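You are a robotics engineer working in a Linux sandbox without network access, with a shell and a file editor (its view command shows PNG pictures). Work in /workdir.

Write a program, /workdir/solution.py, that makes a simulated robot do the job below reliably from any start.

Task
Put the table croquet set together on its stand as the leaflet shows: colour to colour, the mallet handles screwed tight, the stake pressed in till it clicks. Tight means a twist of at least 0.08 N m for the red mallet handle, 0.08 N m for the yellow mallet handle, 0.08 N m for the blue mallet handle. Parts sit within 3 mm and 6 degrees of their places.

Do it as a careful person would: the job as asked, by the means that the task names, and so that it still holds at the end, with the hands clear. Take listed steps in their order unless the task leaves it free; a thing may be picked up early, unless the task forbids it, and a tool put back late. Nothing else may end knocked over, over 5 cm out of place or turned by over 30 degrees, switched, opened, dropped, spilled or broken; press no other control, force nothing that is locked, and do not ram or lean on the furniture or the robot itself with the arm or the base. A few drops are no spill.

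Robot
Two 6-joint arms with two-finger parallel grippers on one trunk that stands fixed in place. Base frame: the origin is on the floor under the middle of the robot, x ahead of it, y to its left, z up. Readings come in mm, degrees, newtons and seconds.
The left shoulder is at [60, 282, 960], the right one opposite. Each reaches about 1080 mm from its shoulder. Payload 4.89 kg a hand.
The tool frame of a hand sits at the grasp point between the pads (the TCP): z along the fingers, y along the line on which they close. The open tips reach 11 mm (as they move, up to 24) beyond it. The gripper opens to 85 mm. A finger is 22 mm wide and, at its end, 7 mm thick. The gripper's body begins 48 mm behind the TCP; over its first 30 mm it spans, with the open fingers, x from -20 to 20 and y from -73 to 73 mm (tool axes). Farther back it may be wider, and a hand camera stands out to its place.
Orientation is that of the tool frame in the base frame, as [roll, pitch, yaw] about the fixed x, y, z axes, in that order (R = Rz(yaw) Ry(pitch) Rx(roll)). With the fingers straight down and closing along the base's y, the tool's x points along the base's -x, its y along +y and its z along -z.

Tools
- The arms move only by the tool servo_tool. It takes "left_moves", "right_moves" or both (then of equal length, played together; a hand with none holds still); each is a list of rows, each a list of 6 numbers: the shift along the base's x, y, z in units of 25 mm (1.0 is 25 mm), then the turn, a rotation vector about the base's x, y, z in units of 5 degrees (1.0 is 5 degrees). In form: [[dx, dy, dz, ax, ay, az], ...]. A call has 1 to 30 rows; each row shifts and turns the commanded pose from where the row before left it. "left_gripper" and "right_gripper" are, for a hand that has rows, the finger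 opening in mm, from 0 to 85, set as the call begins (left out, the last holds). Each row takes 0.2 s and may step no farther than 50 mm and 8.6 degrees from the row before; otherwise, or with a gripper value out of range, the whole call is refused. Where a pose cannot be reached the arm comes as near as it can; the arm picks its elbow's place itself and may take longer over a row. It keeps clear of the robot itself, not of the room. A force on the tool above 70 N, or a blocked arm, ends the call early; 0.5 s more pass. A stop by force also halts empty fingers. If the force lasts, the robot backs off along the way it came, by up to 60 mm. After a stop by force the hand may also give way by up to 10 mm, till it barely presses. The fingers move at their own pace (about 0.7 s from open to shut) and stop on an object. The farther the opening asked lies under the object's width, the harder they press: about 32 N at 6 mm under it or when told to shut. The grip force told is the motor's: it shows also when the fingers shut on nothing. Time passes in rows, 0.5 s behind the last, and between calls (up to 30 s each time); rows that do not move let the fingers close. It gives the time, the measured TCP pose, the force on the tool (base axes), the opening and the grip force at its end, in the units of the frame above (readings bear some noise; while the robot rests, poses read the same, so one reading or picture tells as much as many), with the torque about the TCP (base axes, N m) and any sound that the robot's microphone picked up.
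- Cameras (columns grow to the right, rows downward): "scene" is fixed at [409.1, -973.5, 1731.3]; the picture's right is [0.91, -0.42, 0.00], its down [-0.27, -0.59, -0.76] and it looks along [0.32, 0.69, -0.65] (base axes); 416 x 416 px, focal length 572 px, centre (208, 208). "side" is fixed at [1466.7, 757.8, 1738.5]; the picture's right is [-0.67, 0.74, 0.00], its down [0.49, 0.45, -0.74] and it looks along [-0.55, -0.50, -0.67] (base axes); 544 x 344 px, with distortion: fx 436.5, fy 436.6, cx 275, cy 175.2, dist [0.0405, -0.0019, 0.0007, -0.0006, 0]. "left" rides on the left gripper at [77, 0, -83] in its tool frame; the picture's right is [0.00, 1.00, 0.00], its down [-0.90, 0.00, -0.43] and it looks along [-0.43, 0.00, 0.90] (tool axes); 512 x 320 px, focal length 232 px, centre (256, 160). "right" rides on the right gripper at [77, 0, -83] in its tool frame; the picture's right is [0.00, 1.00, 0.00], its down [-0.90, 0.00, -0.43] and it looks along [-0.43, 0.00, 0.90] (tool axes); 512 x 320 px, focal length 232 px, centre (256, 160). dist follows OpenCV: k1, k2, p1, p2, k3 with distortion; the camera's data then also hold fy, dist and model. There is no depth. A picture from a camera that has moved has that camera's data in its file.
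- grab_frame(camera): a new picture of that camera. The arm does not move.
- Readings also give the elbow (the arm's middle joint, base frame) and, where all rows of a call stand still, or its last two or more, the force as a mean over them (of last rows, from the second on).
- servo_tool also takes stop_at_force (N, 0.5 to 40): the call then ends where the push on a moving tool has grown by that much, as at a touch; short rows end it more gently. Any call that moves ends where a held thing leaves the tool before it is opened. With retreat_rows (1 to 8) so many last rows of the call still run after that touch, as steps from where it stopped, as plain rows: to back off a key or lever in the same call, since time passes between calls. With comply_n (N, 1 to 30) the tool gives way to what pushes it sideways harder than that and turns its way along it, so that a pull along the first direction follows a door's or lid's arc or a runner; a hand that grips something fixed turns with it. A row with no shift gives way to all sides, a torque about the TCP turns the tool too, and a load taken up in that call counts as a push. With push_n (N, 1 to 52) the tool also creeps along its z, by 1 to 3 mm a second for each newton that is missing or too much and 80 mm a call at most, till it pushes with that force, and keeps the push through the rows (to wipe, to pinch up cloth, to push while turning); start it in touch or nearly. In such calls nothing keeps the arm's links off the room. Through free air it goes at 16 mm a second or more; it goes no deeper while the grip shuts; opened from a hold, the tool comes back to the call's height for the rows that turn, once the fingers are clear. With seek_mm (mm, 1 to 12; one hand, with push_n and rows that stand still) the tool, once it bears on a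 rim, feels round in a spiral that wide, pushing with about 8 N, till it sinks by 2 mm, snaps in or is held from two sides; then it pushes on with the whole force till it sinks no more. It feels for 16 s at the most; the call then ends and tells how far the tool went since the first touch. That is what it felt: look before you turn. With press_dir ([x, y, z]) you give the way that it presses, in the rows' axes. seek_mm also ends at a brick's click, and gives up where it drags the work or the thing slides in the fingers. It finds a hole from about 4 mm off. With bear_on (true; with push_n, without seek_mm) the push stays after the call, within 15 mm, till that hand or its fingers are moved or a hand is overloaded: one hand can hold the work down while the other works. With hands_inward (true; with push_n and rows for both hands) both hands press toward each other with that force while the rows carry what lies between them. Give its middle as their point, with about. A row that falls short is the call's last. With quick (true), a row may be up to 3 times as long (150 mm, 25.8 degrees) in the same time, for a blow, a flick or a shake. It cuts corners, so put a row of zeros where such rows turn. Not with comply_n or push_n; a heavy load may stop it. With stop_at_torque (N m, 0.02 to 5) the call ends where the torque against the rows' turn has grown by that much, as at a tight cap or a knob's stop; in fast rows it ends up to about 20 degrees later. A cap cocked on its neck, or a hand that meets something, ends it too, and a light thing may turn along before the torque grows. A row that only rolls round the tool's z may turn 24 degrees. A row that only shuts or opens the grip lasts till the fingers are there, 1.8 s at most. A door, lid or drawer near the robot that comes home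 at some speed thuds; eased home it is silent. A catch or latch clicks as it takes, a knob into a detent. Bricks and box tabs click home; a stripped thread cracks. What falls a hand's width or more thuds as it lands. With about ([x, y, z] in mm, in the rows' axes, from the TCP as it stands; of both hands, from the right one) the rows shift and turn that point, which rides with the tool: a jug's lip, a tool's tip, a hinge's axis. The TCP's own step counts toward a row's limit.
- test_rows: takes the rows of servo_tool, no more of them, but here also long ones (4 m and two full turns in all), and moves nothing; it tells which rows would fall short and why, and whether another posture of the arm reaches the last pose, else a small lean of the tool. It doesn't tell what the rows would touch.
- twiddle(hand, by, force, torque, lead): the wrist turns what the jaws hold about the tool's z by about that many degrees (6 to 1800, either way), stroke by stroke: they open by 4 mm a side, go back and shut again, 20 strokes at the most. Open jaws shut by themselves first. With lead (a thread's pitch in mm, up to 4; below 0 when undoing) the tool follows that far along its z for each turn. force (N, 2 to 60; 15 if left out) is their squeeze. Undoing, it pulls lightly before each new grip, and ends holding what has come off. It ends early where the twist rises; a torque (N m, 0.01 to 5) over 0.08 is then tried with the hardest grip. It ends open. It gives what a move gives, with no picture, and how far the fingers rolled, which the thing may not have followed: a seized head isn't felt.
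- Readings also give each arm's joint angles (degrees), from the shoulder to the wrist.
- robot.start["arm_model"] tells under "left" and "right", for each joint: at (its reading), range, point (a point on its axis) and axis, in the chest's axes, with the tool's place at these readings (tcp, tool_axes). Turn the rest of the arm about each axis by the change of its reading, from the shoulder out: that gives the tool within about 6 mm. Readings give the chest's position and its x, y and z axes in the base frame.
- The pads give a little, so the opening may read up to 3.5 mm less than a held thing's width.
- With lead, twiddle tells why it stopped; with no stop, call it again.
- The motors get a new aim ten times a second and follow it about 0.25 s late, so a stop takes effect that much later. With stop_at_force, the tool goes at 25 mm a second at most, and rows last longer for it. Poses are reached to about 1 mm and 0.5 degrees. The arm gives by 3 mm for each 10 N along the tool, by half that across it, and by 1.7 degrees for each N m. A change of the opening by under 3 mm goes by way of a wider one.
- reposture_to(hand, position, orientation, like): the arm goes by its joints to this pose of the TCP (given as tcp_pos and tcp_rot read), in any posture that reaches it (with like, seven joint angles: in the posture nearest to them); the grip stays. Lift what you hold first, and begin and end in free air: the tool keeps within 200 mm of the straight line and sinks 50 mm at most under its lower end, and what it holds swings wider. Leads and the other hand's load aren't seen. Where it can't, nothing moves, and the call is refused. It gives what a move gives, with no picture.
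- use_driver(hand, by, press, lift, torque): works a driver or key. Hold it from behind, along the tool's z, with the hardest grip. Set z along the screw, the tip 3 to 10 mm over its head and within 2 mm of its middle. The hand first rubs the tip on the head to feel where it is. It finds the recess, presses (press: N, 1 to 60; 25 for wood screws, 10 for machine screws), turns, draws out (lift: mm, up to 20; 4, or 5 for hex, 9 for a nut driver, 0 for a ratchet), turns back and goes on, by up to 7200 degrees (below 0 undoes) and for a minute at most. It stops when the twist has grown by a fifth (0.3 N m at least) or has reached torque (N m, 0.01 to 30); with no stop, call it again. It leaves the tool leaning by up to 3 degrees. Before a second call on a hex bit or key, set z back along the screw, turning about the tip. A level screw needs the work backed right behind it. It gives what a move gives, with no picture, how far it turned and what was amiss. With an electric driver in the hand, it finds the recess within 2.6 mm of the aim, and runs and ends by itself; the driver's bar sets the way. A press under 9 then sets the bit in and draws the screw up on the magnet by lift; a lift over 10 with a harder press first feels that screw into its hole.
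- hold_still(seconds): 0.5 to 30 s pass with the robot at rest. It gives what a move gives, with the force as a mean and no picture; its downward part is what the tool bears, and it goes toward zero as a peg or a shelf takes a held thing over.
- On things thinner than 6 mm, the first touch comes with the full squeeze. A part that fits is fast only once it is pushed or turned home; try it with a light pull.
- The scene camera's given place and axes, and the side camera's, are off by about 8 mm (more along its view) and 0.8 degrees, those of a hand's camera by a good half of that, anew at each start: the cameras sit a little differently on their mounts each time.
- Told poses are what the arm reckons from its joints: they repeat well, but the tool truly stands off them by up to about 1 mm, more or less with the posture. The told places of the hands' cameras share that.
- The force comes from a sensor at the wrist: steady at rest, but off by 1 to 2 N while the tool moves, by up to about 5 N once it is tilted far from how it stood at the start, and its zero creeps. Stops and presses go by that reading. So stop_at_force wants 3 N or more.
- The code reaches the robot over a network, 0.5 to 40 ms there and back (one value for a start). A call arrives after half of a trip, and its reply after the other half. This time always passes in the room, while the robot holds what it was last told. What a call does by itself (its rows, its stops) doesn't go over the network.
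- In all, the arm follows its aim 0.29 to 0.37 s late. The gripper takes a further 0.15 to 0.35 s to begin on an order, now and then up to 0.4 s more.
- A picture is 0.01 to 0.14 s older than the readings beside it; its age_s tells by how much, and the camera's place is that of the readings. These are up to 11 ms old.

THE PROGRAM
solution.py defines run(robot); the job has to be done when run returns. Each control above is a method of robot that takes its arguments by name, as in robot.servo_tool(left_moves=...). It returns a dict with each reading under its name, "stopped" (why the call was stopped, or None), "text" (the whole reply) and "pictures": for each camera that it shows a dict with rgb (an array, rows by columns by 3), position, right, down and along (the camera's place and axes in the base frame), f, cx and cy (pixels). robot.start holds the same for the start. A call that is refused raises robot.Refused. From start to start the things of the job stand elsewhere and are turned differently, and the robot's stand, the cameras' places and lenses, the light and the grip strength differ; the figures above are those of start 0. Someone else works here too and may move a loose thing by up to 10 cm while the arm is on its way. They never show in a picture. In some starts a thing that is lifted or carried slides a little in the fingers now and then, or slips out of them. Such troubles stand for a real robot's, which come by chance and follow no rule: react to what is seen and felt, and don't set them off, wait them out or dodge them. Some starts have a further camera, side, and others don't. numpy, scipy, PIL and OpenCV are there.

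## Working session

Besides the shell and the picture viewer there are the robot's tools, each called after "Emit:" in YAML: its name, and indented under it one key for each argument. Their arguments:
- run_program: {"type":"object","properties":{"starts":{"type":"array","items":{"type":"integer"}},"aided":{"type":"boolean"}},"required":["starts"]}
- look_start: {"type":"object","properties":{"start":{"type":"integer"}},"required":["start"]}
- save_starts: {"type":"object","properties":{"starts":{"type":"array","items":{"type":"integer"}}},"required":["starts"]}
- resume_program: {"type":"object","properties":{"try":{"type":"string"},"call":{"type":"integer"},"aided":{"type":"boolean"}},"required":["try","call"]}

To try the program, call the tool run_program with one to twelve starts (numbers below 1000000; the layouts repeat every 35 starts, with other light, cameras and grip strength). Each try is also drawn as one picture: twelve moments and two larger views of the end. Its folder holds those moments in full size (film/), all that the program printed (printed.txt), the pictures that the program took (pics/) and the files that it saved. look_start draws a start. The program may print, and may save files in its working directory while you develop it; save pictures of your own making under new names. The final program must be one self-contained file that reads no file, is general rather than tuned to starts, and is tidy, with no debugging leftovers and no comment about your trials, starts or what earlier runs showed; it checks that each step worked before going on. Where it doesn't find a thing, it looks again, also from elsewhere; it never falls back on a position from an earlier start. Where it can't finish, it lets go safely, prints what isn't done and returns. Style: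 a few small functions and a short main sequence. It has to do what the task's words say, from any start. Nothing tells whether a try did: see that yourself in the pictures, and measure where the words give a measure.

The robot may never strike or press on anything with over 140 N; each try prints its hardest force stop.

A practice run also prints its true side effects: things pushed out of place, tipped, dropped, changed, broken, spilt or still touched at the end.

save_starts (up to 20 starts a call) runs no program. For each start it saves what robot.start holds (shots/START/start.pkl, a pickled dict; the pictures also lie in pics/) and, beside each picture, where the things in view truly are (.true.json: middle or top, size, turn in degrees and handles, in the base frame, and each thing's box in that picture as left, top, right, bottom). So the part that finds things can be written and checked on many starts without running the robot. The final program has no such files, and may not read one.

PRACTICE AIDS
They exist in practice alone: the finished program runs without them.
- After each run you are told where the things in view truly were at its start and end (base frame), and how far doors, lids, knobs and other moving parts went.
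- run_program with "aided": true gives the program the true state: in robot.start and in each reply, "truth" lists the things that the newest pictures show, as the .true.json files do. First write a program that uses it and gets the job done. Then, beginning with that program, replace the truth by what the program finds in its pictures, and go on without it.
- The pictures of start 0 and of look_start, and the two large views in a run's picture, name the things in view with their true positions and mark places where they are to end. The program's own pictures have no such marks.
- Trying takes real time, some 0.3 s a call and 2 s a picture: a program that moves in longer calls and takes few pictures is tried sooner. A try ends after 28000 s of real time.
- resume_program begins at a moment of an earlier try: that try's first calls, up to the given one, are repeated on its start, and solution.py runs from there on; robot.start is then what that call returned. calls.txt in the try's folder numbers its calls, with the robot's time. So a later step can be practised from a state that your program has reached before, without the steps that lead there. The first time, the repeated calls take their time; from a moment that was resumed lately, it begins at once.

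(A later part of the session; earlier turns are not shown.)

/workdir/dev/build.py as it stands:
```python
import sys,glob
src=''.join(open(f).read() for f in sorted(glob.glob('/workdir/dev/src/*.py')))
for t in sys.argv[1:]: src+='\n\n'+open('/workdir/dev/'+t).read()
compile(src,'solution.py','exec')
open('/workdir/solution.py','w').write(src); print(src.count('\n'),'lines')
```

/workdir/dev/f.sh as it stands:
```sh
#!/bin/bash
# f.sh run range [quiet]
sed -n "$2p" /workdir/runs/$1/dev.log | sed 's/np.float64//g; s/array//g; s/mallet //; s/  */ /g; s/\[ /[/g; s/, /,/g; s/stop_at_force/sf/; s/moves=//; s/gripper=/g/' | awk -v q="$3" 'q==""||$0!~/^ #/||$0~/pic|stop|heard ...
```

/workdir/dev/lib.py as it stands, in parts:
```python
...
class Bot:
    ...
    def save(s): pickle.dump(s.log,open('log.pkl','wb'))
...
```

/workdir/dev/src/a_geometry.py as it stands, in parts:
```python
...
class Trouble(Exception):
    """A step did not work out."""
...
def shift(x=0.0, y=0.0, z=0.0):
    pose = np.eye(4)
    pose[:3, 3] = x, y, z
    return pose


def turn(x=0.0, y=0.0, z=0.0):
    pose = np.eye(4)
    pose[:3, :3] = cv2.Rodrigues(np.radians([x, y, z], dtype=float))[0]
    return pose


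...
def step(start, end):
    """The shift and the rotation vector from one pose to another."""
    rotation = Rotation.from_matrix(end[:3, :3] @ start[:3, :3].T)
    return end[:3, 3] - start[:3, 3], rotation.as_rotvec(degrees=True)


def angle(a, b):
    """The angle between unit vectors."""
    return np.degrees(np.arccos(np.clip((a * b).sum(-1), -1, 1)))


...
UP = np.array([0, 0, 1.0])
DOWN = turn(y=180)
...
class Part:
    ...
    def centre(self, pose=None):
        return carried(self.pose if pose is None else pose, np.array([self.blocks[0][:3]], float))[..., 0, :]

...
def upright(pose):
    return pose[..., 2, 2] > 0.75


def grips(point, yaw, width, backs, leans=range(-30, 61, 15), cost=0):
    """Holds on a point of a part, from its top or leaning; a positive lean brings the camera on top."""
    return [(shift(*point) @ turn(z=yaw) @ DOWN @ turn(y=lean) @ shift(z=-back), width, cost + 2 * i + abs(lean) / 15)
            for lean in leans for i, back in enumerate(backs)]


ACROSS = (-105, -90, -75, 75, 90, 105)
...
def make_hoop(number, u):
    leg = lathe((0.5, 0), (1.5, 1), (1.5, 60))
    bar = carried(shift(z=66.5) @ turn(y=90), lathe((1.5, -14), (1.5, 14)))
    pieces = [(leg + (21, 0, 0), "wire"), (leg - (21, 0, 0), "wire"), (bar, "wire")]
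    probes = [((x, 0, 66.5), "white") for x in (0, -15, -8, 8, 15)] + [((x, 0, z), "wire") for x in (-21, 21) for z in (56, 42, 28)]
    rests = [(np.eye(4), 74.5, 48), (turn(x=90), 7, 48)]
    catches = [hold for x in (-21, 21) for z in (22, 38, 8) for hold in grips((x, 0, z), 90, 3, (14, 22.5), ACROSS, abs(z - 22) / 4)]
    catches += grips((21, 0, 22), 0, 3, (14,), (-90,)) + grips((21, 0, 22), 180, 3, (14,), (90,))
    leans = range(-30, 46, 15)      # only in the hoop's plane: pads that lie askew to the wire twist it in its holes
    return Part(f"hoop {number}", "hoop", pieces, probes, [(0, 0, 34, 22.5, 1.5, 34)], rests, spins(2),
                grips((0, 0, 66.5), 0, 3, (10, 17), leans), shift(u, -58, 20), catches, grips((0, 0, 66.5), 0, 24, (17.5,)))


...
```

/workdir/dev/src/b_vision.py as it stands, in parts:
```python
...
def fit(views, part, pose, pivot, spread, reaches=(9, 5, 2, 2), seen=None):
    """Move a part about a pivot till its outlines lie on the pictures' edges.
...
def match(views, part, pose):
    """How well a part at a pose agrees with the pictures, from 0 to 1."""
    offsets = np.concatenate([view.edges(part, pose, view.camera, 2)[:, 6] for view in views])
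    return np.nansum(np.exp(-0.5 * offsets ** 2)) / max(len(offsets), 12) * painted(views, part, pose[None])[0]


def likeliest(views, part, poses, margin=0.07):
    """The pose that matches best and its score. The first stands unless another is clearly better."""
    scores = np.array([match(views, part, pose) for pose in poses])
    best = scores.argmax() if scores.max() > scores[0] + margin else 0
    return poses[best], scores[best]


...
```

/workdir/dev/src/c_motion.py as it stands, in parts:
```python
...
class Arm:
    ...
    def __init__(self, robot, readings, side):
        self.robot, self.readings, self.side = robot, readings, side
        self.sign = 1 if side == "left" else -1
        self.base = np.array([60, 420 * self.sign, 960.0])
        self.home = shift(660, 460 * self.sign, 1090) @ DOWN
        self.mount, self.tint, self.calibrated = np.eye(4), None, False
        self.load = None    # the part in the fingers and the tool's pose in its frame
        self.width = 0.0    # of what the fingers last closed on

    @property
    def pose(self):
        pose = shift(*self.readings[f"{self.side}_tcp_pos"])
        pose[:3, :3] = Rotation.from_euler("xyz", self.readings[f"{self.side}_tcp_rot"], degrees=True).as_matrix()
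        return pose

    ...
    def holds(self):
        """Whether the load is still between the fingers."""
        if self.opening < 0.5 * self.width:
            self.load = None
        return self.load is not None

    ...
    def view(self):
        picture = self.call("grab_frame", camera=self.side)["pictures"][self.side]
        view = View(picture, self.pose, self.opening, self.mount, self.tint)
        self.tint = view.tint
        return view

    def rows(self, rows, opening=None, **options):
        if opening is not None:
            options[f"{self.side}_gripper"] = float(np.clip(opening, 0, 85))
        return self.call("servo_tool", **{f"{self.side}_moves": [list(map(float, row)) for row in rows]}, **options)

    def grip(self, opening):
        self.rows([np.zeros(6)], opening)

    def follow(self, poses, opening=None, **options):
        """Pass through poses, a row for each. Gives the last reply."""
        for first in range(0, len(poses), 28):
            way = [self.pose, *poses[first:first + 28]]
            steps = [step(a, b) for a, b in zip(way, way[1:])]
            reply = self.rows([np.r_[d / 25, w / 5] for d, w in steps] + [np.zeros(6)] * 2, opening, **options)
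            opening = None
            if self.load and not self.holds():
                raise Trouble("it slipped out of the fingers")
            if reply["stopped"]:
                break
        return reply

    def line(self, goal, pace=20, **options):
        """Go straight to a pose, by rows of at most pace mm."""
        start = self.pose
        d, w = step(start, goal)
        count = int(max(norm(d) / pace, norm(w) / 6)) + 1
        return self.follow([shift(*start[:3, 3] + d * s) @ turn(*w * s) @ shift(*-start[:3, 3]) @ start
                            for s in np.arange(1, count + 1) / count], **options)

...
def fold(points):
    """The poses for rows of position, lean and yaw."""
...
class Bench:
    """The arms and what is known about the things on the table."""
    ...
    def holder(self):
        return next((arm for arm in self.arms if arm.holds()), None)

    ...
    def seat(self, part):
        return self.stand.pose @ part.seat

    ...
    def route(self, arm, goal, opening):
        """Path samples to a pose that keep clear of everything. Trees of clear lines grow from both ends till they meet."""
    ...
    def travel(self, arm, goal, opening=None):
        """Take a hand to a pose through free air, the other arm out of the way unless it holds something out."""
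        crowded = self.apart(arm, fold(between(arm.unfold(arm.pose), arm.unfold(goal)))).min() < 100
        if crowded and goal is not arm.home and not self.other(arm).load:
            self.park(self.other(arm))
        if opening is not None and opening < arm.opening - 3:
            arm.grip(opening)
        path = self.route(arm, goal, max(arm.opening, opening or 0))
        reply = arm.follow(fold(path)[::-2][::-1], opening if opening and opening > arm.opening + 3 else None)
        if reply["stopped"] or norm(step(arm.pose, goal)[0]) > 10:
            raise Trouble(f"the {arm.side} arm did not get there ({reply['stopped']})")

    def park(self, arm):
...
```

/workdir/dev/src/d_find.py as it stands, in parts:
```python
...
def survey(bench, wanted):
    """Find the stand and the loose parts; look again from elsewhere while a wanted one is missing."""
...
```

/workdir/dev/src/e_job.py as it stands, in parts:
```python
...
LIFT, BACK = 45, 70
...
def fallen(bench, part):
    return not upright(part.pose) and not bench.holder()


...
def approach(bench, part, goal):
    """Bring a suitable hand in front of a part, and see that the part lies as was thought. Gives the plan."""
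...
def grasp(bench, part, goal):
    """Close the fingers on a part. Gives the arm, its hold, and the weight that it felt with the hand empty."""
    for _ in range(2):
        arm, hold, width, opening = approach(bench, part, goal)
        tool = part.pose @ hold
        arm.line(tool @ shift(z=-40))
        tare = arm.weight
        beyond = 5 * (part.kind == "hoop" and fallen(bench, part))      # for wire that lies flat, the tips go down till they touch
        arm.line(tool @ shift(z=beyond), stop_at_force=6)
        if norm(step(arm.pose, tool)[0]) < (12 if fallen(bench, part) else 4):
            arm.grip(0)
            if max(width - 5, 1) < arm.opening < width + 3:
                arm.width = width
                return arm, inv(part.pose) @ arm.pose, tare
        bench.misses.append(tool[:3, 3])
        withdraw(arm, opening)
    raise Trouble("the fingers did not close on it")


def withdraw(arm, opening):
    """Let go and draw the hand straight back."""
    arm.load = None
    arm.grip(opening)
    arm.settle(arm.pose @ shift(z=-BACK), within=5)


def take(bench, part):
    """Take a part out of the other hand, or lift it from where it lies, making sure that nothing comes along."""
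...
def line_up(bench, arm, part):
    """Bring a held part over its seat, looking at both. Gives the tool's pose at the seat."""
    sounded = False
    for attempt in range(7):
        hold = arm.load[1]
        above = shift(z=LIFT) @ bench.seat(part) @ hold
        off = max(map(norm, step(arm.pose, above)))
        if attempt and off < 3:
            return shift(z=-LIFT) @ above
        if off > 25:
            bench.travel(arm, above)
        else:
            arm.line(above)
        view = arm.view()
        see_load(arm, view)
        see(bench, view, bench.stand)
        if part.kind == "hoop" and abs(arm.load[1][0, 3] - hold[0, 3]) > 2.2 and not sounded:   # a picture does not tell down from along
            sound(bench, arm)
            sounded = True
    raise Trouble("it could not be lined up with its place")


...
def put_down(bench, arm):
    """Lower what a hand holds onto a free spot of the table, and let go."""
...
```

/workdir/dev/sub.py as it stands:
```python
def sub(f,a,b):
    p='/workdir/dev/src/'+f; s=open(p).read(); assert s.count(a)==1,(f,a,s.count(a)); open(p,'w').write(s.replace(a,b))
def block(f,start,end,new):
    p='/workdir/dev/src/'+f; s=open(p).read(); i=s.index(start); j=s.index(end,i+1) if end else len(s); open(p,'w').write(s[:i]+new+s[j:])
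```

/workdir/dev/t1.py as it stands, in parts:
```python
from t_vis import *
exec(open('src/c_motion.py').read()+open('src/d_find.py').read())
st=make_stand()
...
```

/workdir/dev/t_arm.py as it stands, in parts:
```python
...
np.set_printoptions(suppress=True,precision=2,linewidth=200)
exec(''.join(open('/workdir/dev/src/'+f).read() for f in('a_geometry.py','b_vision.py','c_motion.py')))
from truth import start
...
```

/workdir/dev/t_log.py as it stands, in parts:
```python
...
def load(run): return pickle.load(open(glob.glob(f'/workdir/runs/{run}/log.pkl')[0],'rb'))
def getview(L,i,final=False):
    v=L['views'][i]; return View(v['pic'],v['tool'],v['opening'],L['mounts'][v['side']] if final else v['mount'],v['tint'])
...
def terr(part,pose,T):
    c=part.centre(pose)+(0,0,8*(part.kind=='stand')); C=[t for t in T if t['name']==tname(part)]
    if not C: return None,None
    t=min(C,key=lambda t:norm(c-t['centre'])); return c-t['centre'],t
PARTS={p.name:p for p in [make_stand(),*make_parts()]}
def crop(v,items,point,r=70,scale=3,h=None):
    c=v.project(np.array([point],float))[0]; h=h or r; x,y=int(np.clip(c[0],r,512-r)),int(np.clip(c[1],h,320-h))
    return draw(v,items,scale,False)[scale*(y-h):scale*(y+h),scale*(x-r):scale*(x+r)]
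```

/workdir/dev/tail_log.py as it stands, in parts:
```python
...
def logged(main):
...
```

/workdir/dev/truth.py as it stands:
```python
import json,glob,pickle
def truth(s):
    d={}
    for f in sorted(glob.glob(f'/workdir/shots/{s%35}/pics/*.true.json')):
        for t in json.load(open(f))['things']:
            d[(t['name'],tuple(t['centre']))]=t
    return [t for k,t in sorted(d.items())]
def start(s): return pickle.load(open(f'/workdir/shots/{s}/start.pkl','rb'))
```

```bash
cd /workdir/dev; for r in $(ls /workdir/runs | grep -E "^01[5-9]|^02[0-9]|^030"); do f=/workdir/runs/$r/dev.log; [ -f $f ] && grep -B1 -E "gripper=0.0" $f | grep -A1 -E "stop_at_force=6 -> \[[0-9. -]+, [0-9. -]+, 7[67][0-9]\.[0-9]\].* o (1[01]|2[01])\." | sed "s/^/$r/; s/stopped in row.*/STOP/; s/_moves//" | cut -c1-140; done | grep -v -e "--$" | head -30; W=170 ./f.sh 030_start220 1,3000 | grep -A22 "t974" | head -30 | cut -c1-150
```

```text
028_start36   #242 t722  Rmoves=5 stop_at_force=6 -> [782.0, -179.6, 774.3] [-177, 10, 105] F [-0.3, 0.6, 1.3] o 20.8 STOP
028_start36   #243 t723  Rmoves=1 Rgripper=0.0 -> [782.1, -179.6, 774.4] [-177, 10, 105] F [0.0, 0.3, 0.7] o 3.2
030_start214   #311 t860  Rmoves=5 stop_at_force=6 -> [759.5, -178.7, 775.9] [-167, -15, -163] F [-0.1, -1.1, 1.2] o 10.9 STOP
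030_start214   #312 t861  Rmoves=1 Rgripper=0.0 -> [759.5, -178.6, 776.3] [-167, -15, -163] F [0.1, -1.0, 1.1] o 0.0
030_start214   #345 t924  Rmoves=5 stop_at_force=6 -> [775.3, -174.6, 775.7] [-166, -15, -162] F [-0.3, -0.5, 1.6] o 10.9 STOP
030_start214   #346 t925  Rmoves=1 Rgripper=0.0 -> [775.3, -174.5, 776.0] [-166, -15, -162] F [-0.4, -0.8, 1.3] o 0.0
030_start214   #379 t988  Rmoves=5 stop_at_force=6 -> [760.3, -181.7, 775.8] [-166, -15, -161] F [-0.7, -1.1, 1.3] o 10.9 STOP
030_start214   #380 t990  Rmoves=1 Rgripper=0.0 -> [760.3, -181.6, 776.1] [-166, -15, -161] F [-0.3, -1.2, 1.5] o 0.0
030_start220   #378 t974  Rmoves=5 stop_at_force=6 -> [719.3, -393.5, 764.0] [-180, 0, 164] F [0.7, -0.3, 0.0] o 10.9 STOP
030_start220   #379 t975  Rmoves=1 Rgripper=0.0 -> [719.5, -393.4, 766.3] [-180, 0, 164] F [-0.4, 0.0, 5.2] o 0.0
030_start228   #148 t317  Rmoves=5 stop_at_force=6 -> [760.2, -82.1, 775.2] [174, 1, 179] F [0.9, 0.0, 0.0] o 20.0
030_start228   #149 t318  Rmoves=1 Rgripper=0.0 -> [760.1, -82.1, 775.2] [174, 1, 179] F [0.5, 0.3, 0.2] o 11.5
030_start229   #282 t816  Lmoves=5 stop_at_force=6 -> [883.1, 101.2, 764.3] [-180, 0, 176] F [-0.9, -0.2, 1.2] o 10.8 STOP
030_start229   #283 t817  Lmoves=1 Lgripper=0.0 -> [883.2, 101.2, 766.7] [-180, 0, 176] F [-0.9, -0.9, 4.9] o 0.0
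 #378 t974 R5 sf=6 -> [719.3,-393.5,764.0] [-180,0,164] F [0.7,-0.3,0.0] o 10.9 stopped in row 4 (right hand): the force on the tool changed by as muc
 #379 t975 R1 Rg0.0 -> [719.5,-393.4,766.3] [-180,0,164] F [-0.4,0.0,5.2] o 0.0
 #380 t977 R1 Rg11.0 -> [719.5,-393.5,766.4] [-180,0,164] F [0.5,-0.4,-0.1] o 10.9
 #381 t979 R6 -> [719.7,-393.5,833.9] [-180,0,164] F [0.2,-0.3,-0.6] o 10.9
 #382 t981 R9 -> [726.9,-421.0,866.1] [-180,0,120] F [0.8,-0.2,-0.4] o 10.9
 #383 pic 93 right
see hoop 4 [0.98] at [724. -417. 743.] err [-1.1 -0.2 0.6] tilt 90.4/90 dyaw 0.4 
 #384 t986 R20 -> [727.0,-413.8,866.1] [180,0,-120] F [0.7,-0.4,-0.4] o 10.9
 #385 pic 94 right
see hoop 4 [0.96] at [724. -418. 742.] err [-0.9 -0.6 0.2] tilt 90.4/90 dyaw 0.7 
locate hoop 4 at [724. -418. 742.] err [-0.9 -0.5 -0.2] tilt 90.1/90 dyaw 0.5 
plan hoop 4 NO PLAN of 148 
 #386 t991 R20 -> [727.3,-421.0,866.4] [-180,0,120] F [0.5,0.0,-0.4] o 10.9
 #387 pic 95 right
see hoop 4 [0.97] at [724. -417. 742.] err [-1.1 -0.4 0.5] tilt 90.1/90 dyaw 0.4 
 #388 t996 R20 -> [724.8,-413.7,866.4] [180,0,-120] F [0.6,-0.4,-0.3] o 10.9
 #389 pic 96 right
see hoop 4 [0.97] at [724. -418. 743.] err [-1.3 -0.8 0.5] tilt 90.1/90 dyaw 0.6 
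locate hoop 4 at [724. -418. 742.] err [-1.1 -0.6 -0. ] tilt 89.8/90 dyaw 0.5 
plan hoop 4 NO PLAN of 148 
 #390 t1001 R20 -> [727.1,-420.6,866.0] [-180,0,120] F [0.4,-0.1,-0.4] o 10.9
 #391 pic 97 right
see hoop 4 [0.97] at [724. -417. 743.] err [-1.5 -0.3 0.7] tilt 89.8/90 dyaw 0.4 
```

```bash
cd /workdir/dev; for r in $(ls /workdir/runs); do f=/workdir/runs/$r/dev.log; [ -f $f ] && grep -B2 -E "^grasp hoop" $f | grep -A1 -E "stop_at_force=6 -> \[[0-9. -]+, [0-9. -]+, 7[5678][0-9]\.[0-9]\]" | sed "s/^/$r/; s/stopped in row.*/STOP/; s/_moves//" | cut -c1-140; done | grep -v -e "--$" | head -30; head -5 /workdir/runs/030_start220/calls.txt; grep -n -E "^ *37[5-9]" /workdir/runs/030_start220/calls.txt | cut -c1-200
```

```text
026_start154   #313 t856  Lmoves=5 stop_at_force=6 -> [796.7, 175.4, 784.7] [179, -11, -177] F [-1.7, -0.5, 0.1] o 20.9 STOP
026_start154   #314 t858  Lmoves=1 Lgripper=0.0 -> [797.1, 175.4, 784.9] [179, -11, -177] F [-0.9, -1.4, 1.2] o 3.2
028_start36   #242 t722  Rmoves=5 stop_at_force=6 -> [782.0, -179.6, 774.3] [-177, 10, 105] F [-0.3, 0.6, 1.3] o 20.8 STOP
028_start36   #243 t723  Rmoves=1 Rgripper=0.0 -> [782.1, -179.6, 774.4] [-177, 10, 105] F [0.0, 0.3, 0.7] o 3.2
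1 1.9 s servo_tool
2 5.5 s servo_tool
3 5.5 s grab_frame
4 8.6 s servo_tool
5 8.6 s grab_frame
375:375 970.0 s servo_tool
376:376 970.0 s grab_frame
377:377 971.5 s servo_tool
378:378 974.0 s servo_tool
379:379 975.2 s servo_tool
```

```bash
cd /workdir/dev; python3 - <<'E'
from sub import *
sub('a_geometry.py','''    catches = [hold for x in (-21, 21) for z in (22, 38, 8) for hold in grips((x, 0, z), 90, 3, (14, 22.5), ACROSS, abs(z - 22) / 4)]
''','''    catches = [hold for x in (-21, 21) for z in (22, 38, 8) for yaw in (90, 77, 103)
               for hold in grips((x, 0, z), yaw, 3, (14, 24.5), ACROSS, abs(z - 22) / 4)]
''')
sub('c_motion.py','''        path = self.route(arm, goal, max(arm.opening, opening or 0))
        reply = arm.follow(fold(path)[::-2][::-1], opening if opening and opening > arm.opening + 3 else None)
        if reply["stopped"] or norm(step(arm.pose, goal)[0]) > 10:
            raise Trouble(f"the {arm.side} arm did not get there ({reply['stopped']})")
''','''        for _ in range(2):
            path = self.route(arm, goal, max(arm.opening, opening or 0))
            stopped = arm.follow(fold(path)[::-2][::-1], opening if opening and opening > arm.opening + 3 else None)["stopped"]
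            if "left the tool" not in (stopped or ""):      # that is late word of a slip, and no reason to stay
                break
        if stopped or norm(step(arm.pose, goal)[0]) > 10:
            raise Trouble(f"the {arm.side} arm did not get there ({stopped})")
''')
sub('e_job.py','''    sounded = False
    for attempt in range(7):
        hold = arm.load[1]
        above = shift(z=LIFT) @ bench.seat(part) @ hold
        off = max(map(norm, step(arm.pose, above)))
        if attempt and off < 3:
            return shift(z=-LIFT) @ above
''','''    sounded = False
    beside = shift(y=-10 * (part.kind == "hoop"))       # in line with the other hoops, its tip would not show against them
    for attempt in range(7):
        hold = arm.load[1]
        above = shift(z=LIFT) @ bench.seat(part) @ beside @ hold
        off = max(map(norm, step(arm.pose, above)))
        if attempt and off < 3:
            return bench.seat(part) @ hold
''')
E
cat > tail_wire.py <<'E'
def _main(robot):
    bench = Bench(robot); survey(bench, bench.parts)
    part = bench.parts[9]
    take(bench, part); arm = bench.holder(); put_down(bench, arm); survey(bench, [part])
    for name in ('plain', 'deeper3', 'push8', 'deeper6', 'push15', 'push25', 'deeper3', 'push8', 'push15'):
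        try:
            arm, hold, width, opening = approach(bench, part, bench.seat(part))
        except Trouble as e:
            print(name, e); continue
        tool = part.pose @ hold
        arm.line(tool @ shift(z=-40)); arm.line(tool @ shift(z=7), stop_at_force=6); z0 = arm.pose[2, 3]
        if name.startswith('deeper'):
            arm.line(arm.pose @ shift(z=int(name[6:]))); arm.grip(0)
        elif name.startswith('push'):
            arm.rows([np.zeros(6)] * 3, push_n=int(name[4:])); arm.rows([np.zeros(6)] * 8, 0, push_n=int(name[4:]))
        else: arm.grip(0)
        a = (arm.pose[2, 3], arm.weight, arm.opening)
        arm.line(shift(z=8) @ arm.pose); print(name, arm.side, tool[:3, 2].round(2), 'touch', z0, 'closed', a, 'lifted', arm.opening)
        arm.line(shift(z=-5) @ arm.pose, stop_at_force=4)
        withdraw(arm, opening)
run = logged(_main)
E
python3 build.py tail_log.py tail_wire.py
```

```text
1490 lines
```

Emit:
run_program:
  starts: [220,229]
  aided: true

```text
start 220: the program ran to its end; ended at 257 s after 136 calls; force stops 0; side effects: none; picture: runs/031_start220/film.png
truly, at the start (base frame, mm): croquet stand middle [807.0, 97.0, 758.0], turned 28.0 degrees; red mallet head middle [742.0, 281.0, 753.0], turned 2.0 degrees; red croquet ball middle [756.0, 583.0, 764.0], turned 91.0 degrees; yellow mallet head middle [679.0, 369.0, 761.0], turned -45.0 degrees; yellow croquet ball middle [894.0, 272.0, 756.0], turned -153.0 degrees; blue mallet head middle [949.0, 480.0, 761.0], turned -60.0 degrees; blue croquet ball middle [874.0, 381.0, 764.0], turned 88.0 degrees; wire hoop middle [724.0, -140.0, 782.0], turned -84.0 degrees; wire hoop middle [798.0, -133.0, 782.0], turned -84.0 degrees;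 wire hoop middle [734.0, -249.0, 782.0], turned -84.0 degrees; wire hoop middle [809.0, -242.0, 782.0], turned -84.0 degrees; red mallet handle middle [917.0, -206.0, 849.0], turned -84.0 degrees; yellow mallet handle middle [906.0, -87.0, 849.0], turned -84.0 degrees; blue mallet handle middle [911.0, -146.0, 849.0], turned -84.0 degrees; striped stake middle [923.0, -266.0, 803.0], turned -84.0 degrees; croquet parts board middle [825.0, -185.0, 751.0], turned -84.0 degrees
truly, at the end (base frame, mm): croquet stand middle [807.0, 97.0, 758.0], turned 28.0 degrees; red mallet head middle [742.0, 281.0, 753.0], turned 2.0 degrees; red croquet ball middle [756.0, 583.0, 764.0], turned 91.0 degrees; yellow mallet head middle [679.0, 369.0, 761.0], turned -45.0 degrees; yellow croquet ball middle [894.0, 272.0, 756.0], turned -153.0 degrees; blue mallet head middle [949.0, 480.0, 761.0], turned -60.0 degrees; blue croquet ball middle [874.0, 381.0, 764.0], turned 88.0 degrees; wire hoop middle [718.0, -142.0, 782.0], turned -84.0 degrees; wire hoop middle [915.0, -344.0, 742.0], turned -180.0 degrees; wire hoop middle [730.0, -251.0, 782.0], turned -84.0 degrees; wire hoop middle [805.0, -243.0, 782.0], turned -84.0 degrees; red mallet handle middle [913.0, -207.0, 849.0], turned -84.0 degrees; yellow mallet handle middle [901.0, -87.0, 849.0], turned -84.0 degrees; blue mallet handle middle [907.0, -147.0, 849.0], turned -84.0 degrees; striped stake middle [920.0, -266.0, 803.0], turned -84.0 degrees; croquet parts board middle [821.0, -186.0, 751.0], turned -84.0 degrees
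plain right [ 0.  0. -1.] touch 817.6 closed (np.float64(817.6), -0.5, 3.1) lifted 3.1
deeper3 right [-0. -0. -1.] touch 817.8 closed (np.float64(815.0), -0.0, 3.1) lifted 3.1
push8 right [ 0.  0. -1.] touch 818.1 closed (np.float64(808.3), -8.1, 3.1) lifted 3.1
deeper6 right [-0.  0. -1.] touch 817.9 closed (np.float64(812.5), -0.2, 3.1) lifted 3.1
push15 right [ 0.  0. -1.] touch 817.7 closed (np.float64(796.3), -15.0, 0.8) lifted 0.8
push25 right [ 0.  0. -1.] touch 817.7 closed (np.float64(785.6), -25.0, 0.0) lifted 0.0
deeper3 right [ 0.  0. -1.] touch 817.2 closed (np.float64(814.2), -0.4, 3.1) lifted 3.1
push8 right [ 0.  0. -1.] touch 818.2 closed (np.float64(808.9), -7.9, 3.1) lifted 3.1
push15 right [ 0.  0. -1.] touch 817.7 closed (np.float64(796.2), -14.1, 0.8) lifted 0.8

start 229: the program ran to its end; ended at 370 s after 173 calls; force stops 0; side effects: none; picture: runs/031_start229/film.png
truly, at the start (base frame, mm): croquet stand middle [783.0, 12.0, 758.0], turned 90.0 degrees; red mallet head middle [740.0, 223.0, 758.0], turned 79.0 degrees; red croquet ball middle [635.0, 192.0, 756.0], turned -30.0 degrees; yellow mallet head middle [761.0, 301.0, 761.0], turned 4.0 degrees; yellow croquet ball middle [601.0, 288.0, 756.0], turned 134.0 degrees; blue mallet head middle [905.0, 367.0, 761.0], turned -161.0 degrees; blue croquet ball middle [921.0, 284.0, 764.0], turned -178.0 degrees; wire hoop middle [679.0, -235.0, 782.0], turned -90.0 degrees; wire hoop middle [754.0, -235.0, 782.0], turned -90.0 degrees; wire hoop middle [678.0, -345.0, 782.0], turned -90.0 degrees; wire hoop middle [753.0, -345.0, 782.0], turned -90.0 degrees; red mallet handle middle [865.0, -320.0, 849.0], turned -90.0 degrees; yellow mallet handle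 middle [865.0, -200.0, 849.0], turned -90.0 degrees; blue mallet handle middle [865.0, -260.0, 849.0], turned -90.0 degrees; striped stake middle [865.0, -380.0, 803.0], turned -90.0 degrees; croquet parts board middle [775.0, -290.0, 751.0], turned -90.0 degrees
truly, at the end (base frame, mm): croquet stand middle [783.0, 12.0, 758.0], turned 90.0 degrees; red mallet head middle [740.0, 223.0, 758.0], turned 79.0 degrees; red croquet ball middle [635.0, 192.0, 756.0], turned -30.0 degrees; yellow mallet head middle [761.0, 301.0, 761.0], turned 4.0 degrees; yellow croquet ball middle [601.0, 288.0, 756.0], turned 134.0 degrees; blue mallet head middle [905.0, 367.0, 761.0], turned -161.0 degrees; blue croquet ball middle [921.0, 284.0, 764.0], turned -178.0 degrees; wire hoop middle [679.0, -235.0, 782.0], turned -90.0 degrees; wire hoop middle [636.0, 33.0, 742.0], turned 179.0 degrees; wire hoop middle [678.0, -345.0, 782.0], turned -90.0 degrees; wire hoop middle [753.0, -345.0, 782.0], turned -90.0 degrees; red mallet handle middle [865.0, -320.0, 849.0], turned -90.0 degrees; yellow mallet handle middle [865.0, -200.0, 849.0], turned -90.0 degrees; blue mallet handle middle [865.0, -260.0, 849.0], turned -90.0 degrees; striped stake middle [865.0, -380.0, 803.0], turned -90.0 degrees; croquet parts board middle [775.0, -290.0, 751.0], turned -90.0 degrees
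plain left [ 0. -0. -1.] touch 764.2 closed (np.float64(766.6), -5.8, 0.0) lifted 0.0
deeper3 left [ 0. -0. -1.] touch 764.3 closed (np.float64(764.1), -6.7, 2.9) lifted 0.0
push8 left [-0. -0. -1.] touch 764.2 closed (np.float64(764.1), -9.4, 2.9) lifted 2.9
deeper6 left [ 0. -0. -1.] touch 764.4 closed (np.float64(764.2), -13.3, 2.9) lifted 0.0
push15 left [-0. -0. -1.] touch 764.5 closed (np.float64(764.2), -13.4, 3.1) lifted 3.1
push25 left [ 0.  0. -1.] touch 764.4 closed (np.float64(764.0), -23.5, 2.9) lifted 0.0
deeper3 left [ 0.  0. -1.] touch 764.6 closed (np.float64(764.3), -6.7, 2.9) lifted 0.0
push8 left [-0. -0. -1.] touch 764.4 closed (np.float64(763.9), -8.3, 2.9) lifted 0.0
push15 left [ 0.  0. -1.] touch 764.0 closed (np.float64(763.8), -15.2, 2.9) lifted 2.9
```

```bash
cd /workdir/dev; cat > tail_wire.py <<'E'
def _main(robot):
    bench = Bench(robot); survey(bench, bench.parts)
    part = bench.parts[9]
    take(bench, part); arm = bench.holder(); put_down(bench, arm); survey(bench, [part])
    part = next(p for p in bench.parts if p.kind == 'hoop' and not upright(p.pose))
    one = list(part.catches); both = grips((0, 0, 25), 0, 45, (23,), (-90, 90)) + grips((0, 0, 25), 180, 45, (23,), (-90, 90))
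    both = [(shift(0, 0, 25) @ turn(x=s) @ DOWN @ turn(z=r) @ shift(z=-23), 45, 0) for s in (90, -90) for r in (90, -90)]
    for kind, push, asked in [(both, 10, 0), (both, 10, 41), (both, 10, 43), (one, 12, 1), (one, 12, 2), (one, 12, 0)] * 2:
        part.catches = kind
        try:
            arm, hold, width, opening = approach(bench, part, bench.seat(part))
        except Trouble as e:
            print(width, push, asked, e); continue
        tool = part.pose @ hold
        arm.line(tool @ shift(z=-40)); arm.line(tool @ shift(z=7), stop_at_force=6); z0 = arm.pose[2, 3]
        arm.rows([np.zeros(6)] * 3, push_n=push); arm.rows([np.zeros(6)] * 8, asked, push_n=push)
        a = (float(arm.pose[2, 3]), arm.weight, arm.opening, arm.readings[arm.side + '_finger_force'])
        arm.line(shift(z=8) @ arm.pose, pace=2); o1 = arm.opening
        arm.line(shift(z=30) @ arm.pose); o2 = arm.opening; v = arm.view()
        h = [t['centre'][2] for t in robot.truth if t['name'] == 'wire hoop' and norm(np.array(t['centre'][:2]) - arm.pose[:2, 3]) < 50]
        print(width, push, asked, arm.side, 'touch', z0, 'closed', a, 'lifted', o1, o2, h)
        arm.line(shift(z=-38) @ arm.pose, stop_at_force=4)
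        withdraw(arm, opening)
run = logged(_main)
E
python3 build.py tail_log.py tail_wire.py
```

```text
1493 lines
```

Emit:
run_program:
  starts: [220,229]
  aided: true

```text
start 220: the program ran to its end; ended at 480 s after 241 calls; force stops 0; side effects: none; picture: runs/032_start220/film.png
truly, at the start (base frame, mm): croquet stand middle [807.0, 97.0, 758.0], turned 28.0 degrees; red mallet head middle [742.0, 281.0, 753.0], turned 2.0 degrees; red croquet ball middle [756.0, 583.0, 764.0], turned 91.0 degrees; yellow mallet head middle [679.0, 369.0, 761.0], turned -45.0 degrees; yellow croquet ball middle [894.0, 272.0, 756.0], turned -153.0 degrees; blue mallet head middle [949.0, 480.0, 761.0], turned -60.0 degrees; blue croquet ball middle [874.0, 381.0, 764.0], turned 88.0 degrees; wire hoop middle [724.0, -140.0, 782.0], turned -84.0 degrees; wire hoop middle [798.0, -133.0, 782.0], turned -84.0 degrees; wire hoop middle [734.0, -249.0, 782.0], turned -84.0 degrees; wire hoop middle [809.0, -242.0, 782.0], turned -84.0 degrees; red mallet handle middle [917.0, -206.0, 849.0], turned -84.0 degrees; yellow mallet handle middle [906.0, -87.0, 849.0], turned -84.0 degrees; blue mallet handle middle [911.0, -146.0, 849.0], turned -84.0 degrees; striped stake middle [923.0, -266.0, 803.0], turned -84.0 degrees; croquet parts board middle [825.0, -185.0, 751.0], turned -84.0 degrees
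truly, at the end (base frame, mm): croquet stand middle [807.0, 97.0, 758.0], turned 28.0 degrees; red mallet head middle [742.0, 281.0, 753.0], turned 2.0 degrees; red croquet ball middle [756.0, 583.0, 764.0], turned 91.0 degrees; yellow mallet head middle [679.0, 369.0, 761.0], turned -45.0 degrees; yellow croquet ball middle [894.0, 272.0, 756.0], turned -153.0 degrees; blue mallet head middle [949.0, 480.0, 761.0], turned -60.0 degrees; blue croquet ball middle [874.0, 381.0, 764.0], turned 88.0 degrees; wire hoop middle [724.0, -140.0, 782.0], turned -84.0 degrees; wire hoop middle [853.0, -344.0, 742.0], turned 177.0 degrees; wire hoop middle [734.0, -249.0, 782.0], turned -84.0 degrees; wire hoop middle [809.0, -242.0, 782.0], turned -84.0 degrees; red mallet handle middle [917.0, -206.0, 849.0], turned -84.0 degrees; yellow mallet handle middle [906.0, -87.0, 849.0], turned -84.0 degrees; blue mallet handle middle [911.0, -146.0, 849.0], turned -84.0 degrees; striped stake middle [923.0, -266.0, 803.0], turned -84.0 degrees; croquet parts board middle [825.0, -185.0, 751.0], turned -84.0 degrees
45 10 0 right touch 760.1 closed (761.9, -10.8, 45.2, 24.0) lifted 0.0 0.0 [742.0]
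45 10 41 right touch 760.5 closed (761.9, -10.4, 44.9, 8.2) lifted 41.3 41.0 [742.0]
45 10 43 right touch 760.7 closed (761.9, -9.6, 45.2, 5.7) lifted 43.3 42.5 [742.0]
3 12 1 right touch 764.4 closed (764.0, -11.5, 2.7, 20.1) lifted 0.0 0.0 [742.0]
3 12 2 right touch 764.4 closed (764.1, -11.4, 3.1, 7.1) lifted 3.1 2.7 [770.0]
3 12 0 right touch 764.2 closed (763.9, -11.6, 3.1, 20.3) lifted 0.0 0.0 [742.0]
45 10 0 right touch 760.5 closed (762.0, -9.6, 45.2, 24.4) lifted 0.0 0.0 [742.0]
45 10 41 right touch 760.8 closed (762.3, -8.5, 44.9, 8.9) lifted 40.6 40.6 [742.0]
45 10 43 right touch 760.2 closed (761.8, -10.2, 45.2, 5.9) lifted 42.9 42.5 [742.0]
3 12 1 right touch 764.3 closed (764.0, -12.5, 3.1, 19.9) lifted 2.7 2.7 [771.0]
3 12 2 right touch 764.6 closed (764.1, -10.9, 3.1, 7.6) lifted 3.1 3.1 [774.0]
3 12 0 right touch 764.4 closed (764.1, -12.6, 3.1, 8.8) lifted 3.1 3.1 [774.0]

start 229: the program ran to its end; ended at 357 s after 171 calls; force stops 0; side effects: cq hoop1 on the floor; picture: runs/032_start229/film.png
truly, at the start (base frame, mm): croquet stand middle [783.0, 12.0, 758.0], turned 90.0 degrees; red mallet head middle [740.0, 223.0, 758.0], turned 79.0 degrees; red croquet ball middle [635.0, 192.0, 756.0], turned -30.0 degrees; yellow mallet head middle [761.0, 301.0, 761.0], turned 4.0 degrees; yellow croquet ball middle [601.0, 288.0, 756.0], turned 134.0 degrees; blue mallet head middle [905.0, 367.0, 761.0], turned -161.0 degrees; blue croquet ball middle [921.0, 284.0, 764.0], turned -178.0 degrees; wire hoop middle [679.0, -235.0, 782.0], turned -90.0 degrees; wire hoop middle [754.0, -235.0, 782.0], turned -90.0 degrees; wire hoop middle [678.0, -345.0, 782.0], turned -90.0 degrees; wire hoop middle [753.0, -345.0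, 782.0], turned -90.0 degrees; red mallet handle middle [865.0, -320.0, 849.0], turned -90.0 degrees; yellow mallet handle middle [865.0, -200.0, 849.0], turned -90.0 degrees; blue mallet handle middle [865.0, -260.0, 849.0], turned -90.0 degrees; striped stake middle [865.0, -380.0, 803.0], turned -90.0 degrees; croquet parts board middle [775.0, -290.0, 751.0], turned -90.0 degrees
truly, at the end (base frame, mm): croquet stand middle [783.0, 12.0, 758.0], turned 90.0 degrees; red mallet head middle [740.0, 223.0, 758.0], turned 79.0 degrees; red croquet ball middle [635.0, 192.0, 756.0], turned -30.0 degrees; yellow mallet head middle [761.0, 301.0, 761.0], turned 4.0 degrees; yellow croquet ball middle [601.0, 288.0, 756.0], turned 134.0 degrees; blue mallet head middle [905.0, 367.0, 761.0], turned -161.0 degrees; blue croquet ball middle [921.0, 284.0, 764.0], turned -178.0 degrees; wire hoop middle [679.0, -235.0, 782.0], turned -90.0 degrees; wire hoop middle [478.0, 141.0, 2.0], turned -140.0 degrees; wire hoop middle [678.0, -345.0, 782.0], turned -90.0 degrees; wire hoop middle [753.0, -345.0, 782.0], turned -90.0 degrees; red mallet handle middle [865.0, -320.0, 849.0], turned -90.0 degrees; yellow mallet handle middle [865.0, -200.0, 849.0], turned -90.0 degrees; blue mallet handle middle [865.0, -260.0, 849.0], turned -90.0 degrees; striped stake middle [865.0, -380.0, 803.0], turned -90.0 degrees; croquet parts board middle [775.0, -290.0, 751.0], turned -90.0 degrees
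45 10 0 left touch 760.5 closed (761.7, -10.2, 45.1, 34.9) lifted 0.0 0.0 [742.0]
45 10 41 left touch 760.9 closed (762.2, -8.0, 45.1, 18.2) lifted 40.8 41.5 [742.0]
45 10 43 left touch 760.1 closed (761.8, -8.8, 45.1, 10.0) lifted 44.9 44.9 [775.0]
3 12 1 left touch 764.3 closed (763.9, -10.1, 2.9, 34.1) lifted 0.0 0.0 [742.0]
3 12 2 left touch 764.1 closed (764.0, -12.4, 2.9, 34.1) lifted 2.9 2.9 [776.0]
3 12 0 left touch 764.4 closed (764.0, -11.3, 3.1, 17.1) lifted 3.1 3.1 [774.0]
45 10 0 left touch 760.1 closed (762.0, -9.9, 44.9, 33.7) lifted 0.0 0.0 []
45 10 41 the hoop is not where it was
45 10 43 the hoop is not where it was
45 12 1 the hoop is not where it was
45 12 2 the hoop is not where it was
45 12 0 the hoop is not where it was
```

```bash
cd /workdir/dev; cat > t7.py <<'E'
from t5 import *
from PIL import Image
ims=[]
for run in ('032_start220','032_start229'):
    L=load(run)
    for i,Rr in enumerate(L['views']):
        if 2.5<Rr['opening']<3.4 and Rr['tool'][2,3]<815:
            v=getview(L,i); part=PARTS['hoop 1']
            P=[p for n,p in Rr['poses'].items() if n.startswith('hoop') and p is not None and not upright(p)][0]
            pose=shift(z=Rr['tool'][2,3]-764)@P
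            pinch=(inv(pose)@v.tool@shift(z=22))[:3,3]; pivot=pose@shift(21*np.sign(pinch[0]),0,pinch[2])
            t=time.time()
            poses=[fit([v],part,pivot@turn(z=s)@inv(pivot)@pose,pivot,(1,1,2,3,3,10),(8,4,2,2))[0] for s in (0,-20,20,-40,40,-60,60)]
            sc=[round(float(match([v],part,p)),2) for p in poses]; best,score=likeliest([v],part,poses)
            e,tt=terr(part,best,Rr['truth'])
            print(run,i,pinch,sc,'rot',step(np.eye(4),inv(pose)@best)[1],'err',e,'tilt',angle(best[:3,2],UP).round(),tt['tilt'],round(time.time()-t,1))
            ims.append(crop(v,[(part,best)],part.centre(best),110,2,90))
while len(ims)%3: ims.append(0*ims[0])
Image.fromarray(np.vstack([np.hstack(ims[k:k+3]) for k in range(0,len(ims),3)])).save('/tmp/a.png')
E
python3 t7.py
```

```text
032_start220 36 [-21.5  -0.8  22. ] [0.54, 0.44, 0.02, 0.03, 0.09, 0.02, 0.05] rot [-0.7 -0.  -7.9] err [-1.4 -1.4  1.4] tilt 90.0 90 0.1
032_start220 56 [-20.6  -0.6  22.6] [0.84, 0.63, 0.42, 0.16, 0.13, 0.11, 0.22] rot [-0.3  0.3 -7.1] err [ 0.2 -0.5  0.8] tilt 91.0 90 0.1
032_start220 60 [20.8 -0.7 21.3] [0.9, 0.91, 0.46, 0.29, 0.14, 0.1, 0.1] rot [-0.8 -0.3 -1. ] err [ 0.1 -0.7  0.3] tilt 91.0 90 0.1
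032_start220 64 [21.1 -1.2 21.7] [0.86, 0.86, 0.29, 0.3, 0.15, 0.09, 0.07] rot [-1.1 -0.  -3.5] err [ 0.  -1.   1.2] tilt 90.0 90 0.2
032_start229 36 [20.4 -1.2 22.3] [0.59, 0.59, 0.23, 0.31, 0.08, 0.04, 0.05] rot [-0.  -0.2 -1.9] err [-0.7 -0.4  0.8] tilt 90.0 90 0.2
032_start229 40 [21.  -1.1 21.4] [0.68, 0.68, 0.34, 0.24, 0.06, 0.06, 0.08] rot [ 0.2 -0.5 -1.1] err [-0.6 -0.7  1.3] tilt 91.0 90 0.1
```

View /tmp/a.png

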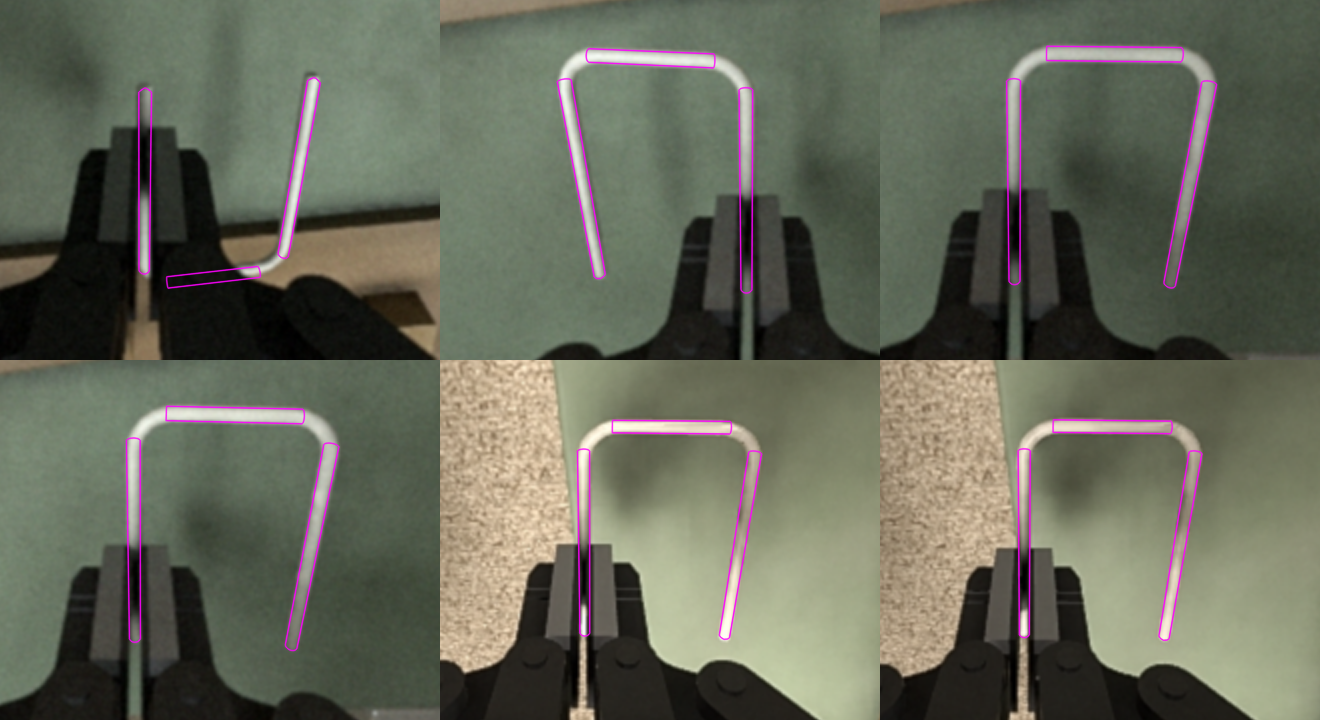

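```bash
cd /workdir/dev; rm -rf src_bak4; cp -r src src_bak4; python3 - <<'E'
from sub import *
sub('c_motion.py','''        self.width = 0.0    # of what the fingers last closed on
''','''        self.width = 0.0    # of what the fingers last closed on
        self.shut = 0.0     # the opening that they were then told
''')
sub('c_motion.py','''        if self.opening < 0.5 * self.width:
''','''        if self.opening < (self.width + self.shut) / 2:
''')
sub('c_motion.py','''    def follow(self, poses''','''    def clasp(self, width, pressing=False):
        """Close on a thing and tell whether it is there. Wire that lies flat is nipped gently, the tips pressed on the table."""
        self.width, self.shut = width, 2 * pressing
        if pressing:
            self.rows([np.zeros(6)] * 3, push_n=12)
            self.rows([np.zeros(6)] * 8, self.shut, push_n=12)
        else:
            self.grip(0)
        return max(width - 5, (width + self.shut) / 2) < self.opening < width + 3

    def follow(self, poses''')
sub('e_job.py','''        beyond = 5 * (part.kind == "hoop" and fallen(bench, part))      # for wire that lies flat, the tips go down till they touch
        arm.line(tool @ shift(z=beyond), stop_at_force=6)
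        if norm(step(arm.pose, tool)[0]) < (12 if fallen(bench, part) else 4):
            arm.grip(0)
            if max(width - 5, 1) < arm.opening < width + 3:
                arm.width = width
                return arm, inv(part.pose) @ arm.pose, tare
''','''        flat = part.kind == "hoop" and fallen(bench, part)      # for wire that lies flat, the tips go down till they touch
        touched = arm.line(tool @ shift(z=7 * flat), stop_at_force=6)["stopped"]
        if norm(step(arm.pose, tool)[0]) < (12 if fallen(bench, part) else 4):
            shallow = (inv(arm.pose) @ tool @ inv(hold) @ pinch_point(hold))[2] > 21
            if arm.clasp(width, bool(flat and touched and shallow)):
                return arm, inv(part.pose) @ arm.pose, tare
''')
E
grep -n "def see_load" -A16 src/d_find.py | head -5
```

```text
161:def see_load(arm, view):
162-    """Take from a picture how a part sits between the fingers. Most likely it has not slid."""
163-    part, hold = arm.load
164-    pinch, pose = view.tool @ shift(z=10), view.tool @ inv(hold)
165-    if part.kind == "hoop":
```

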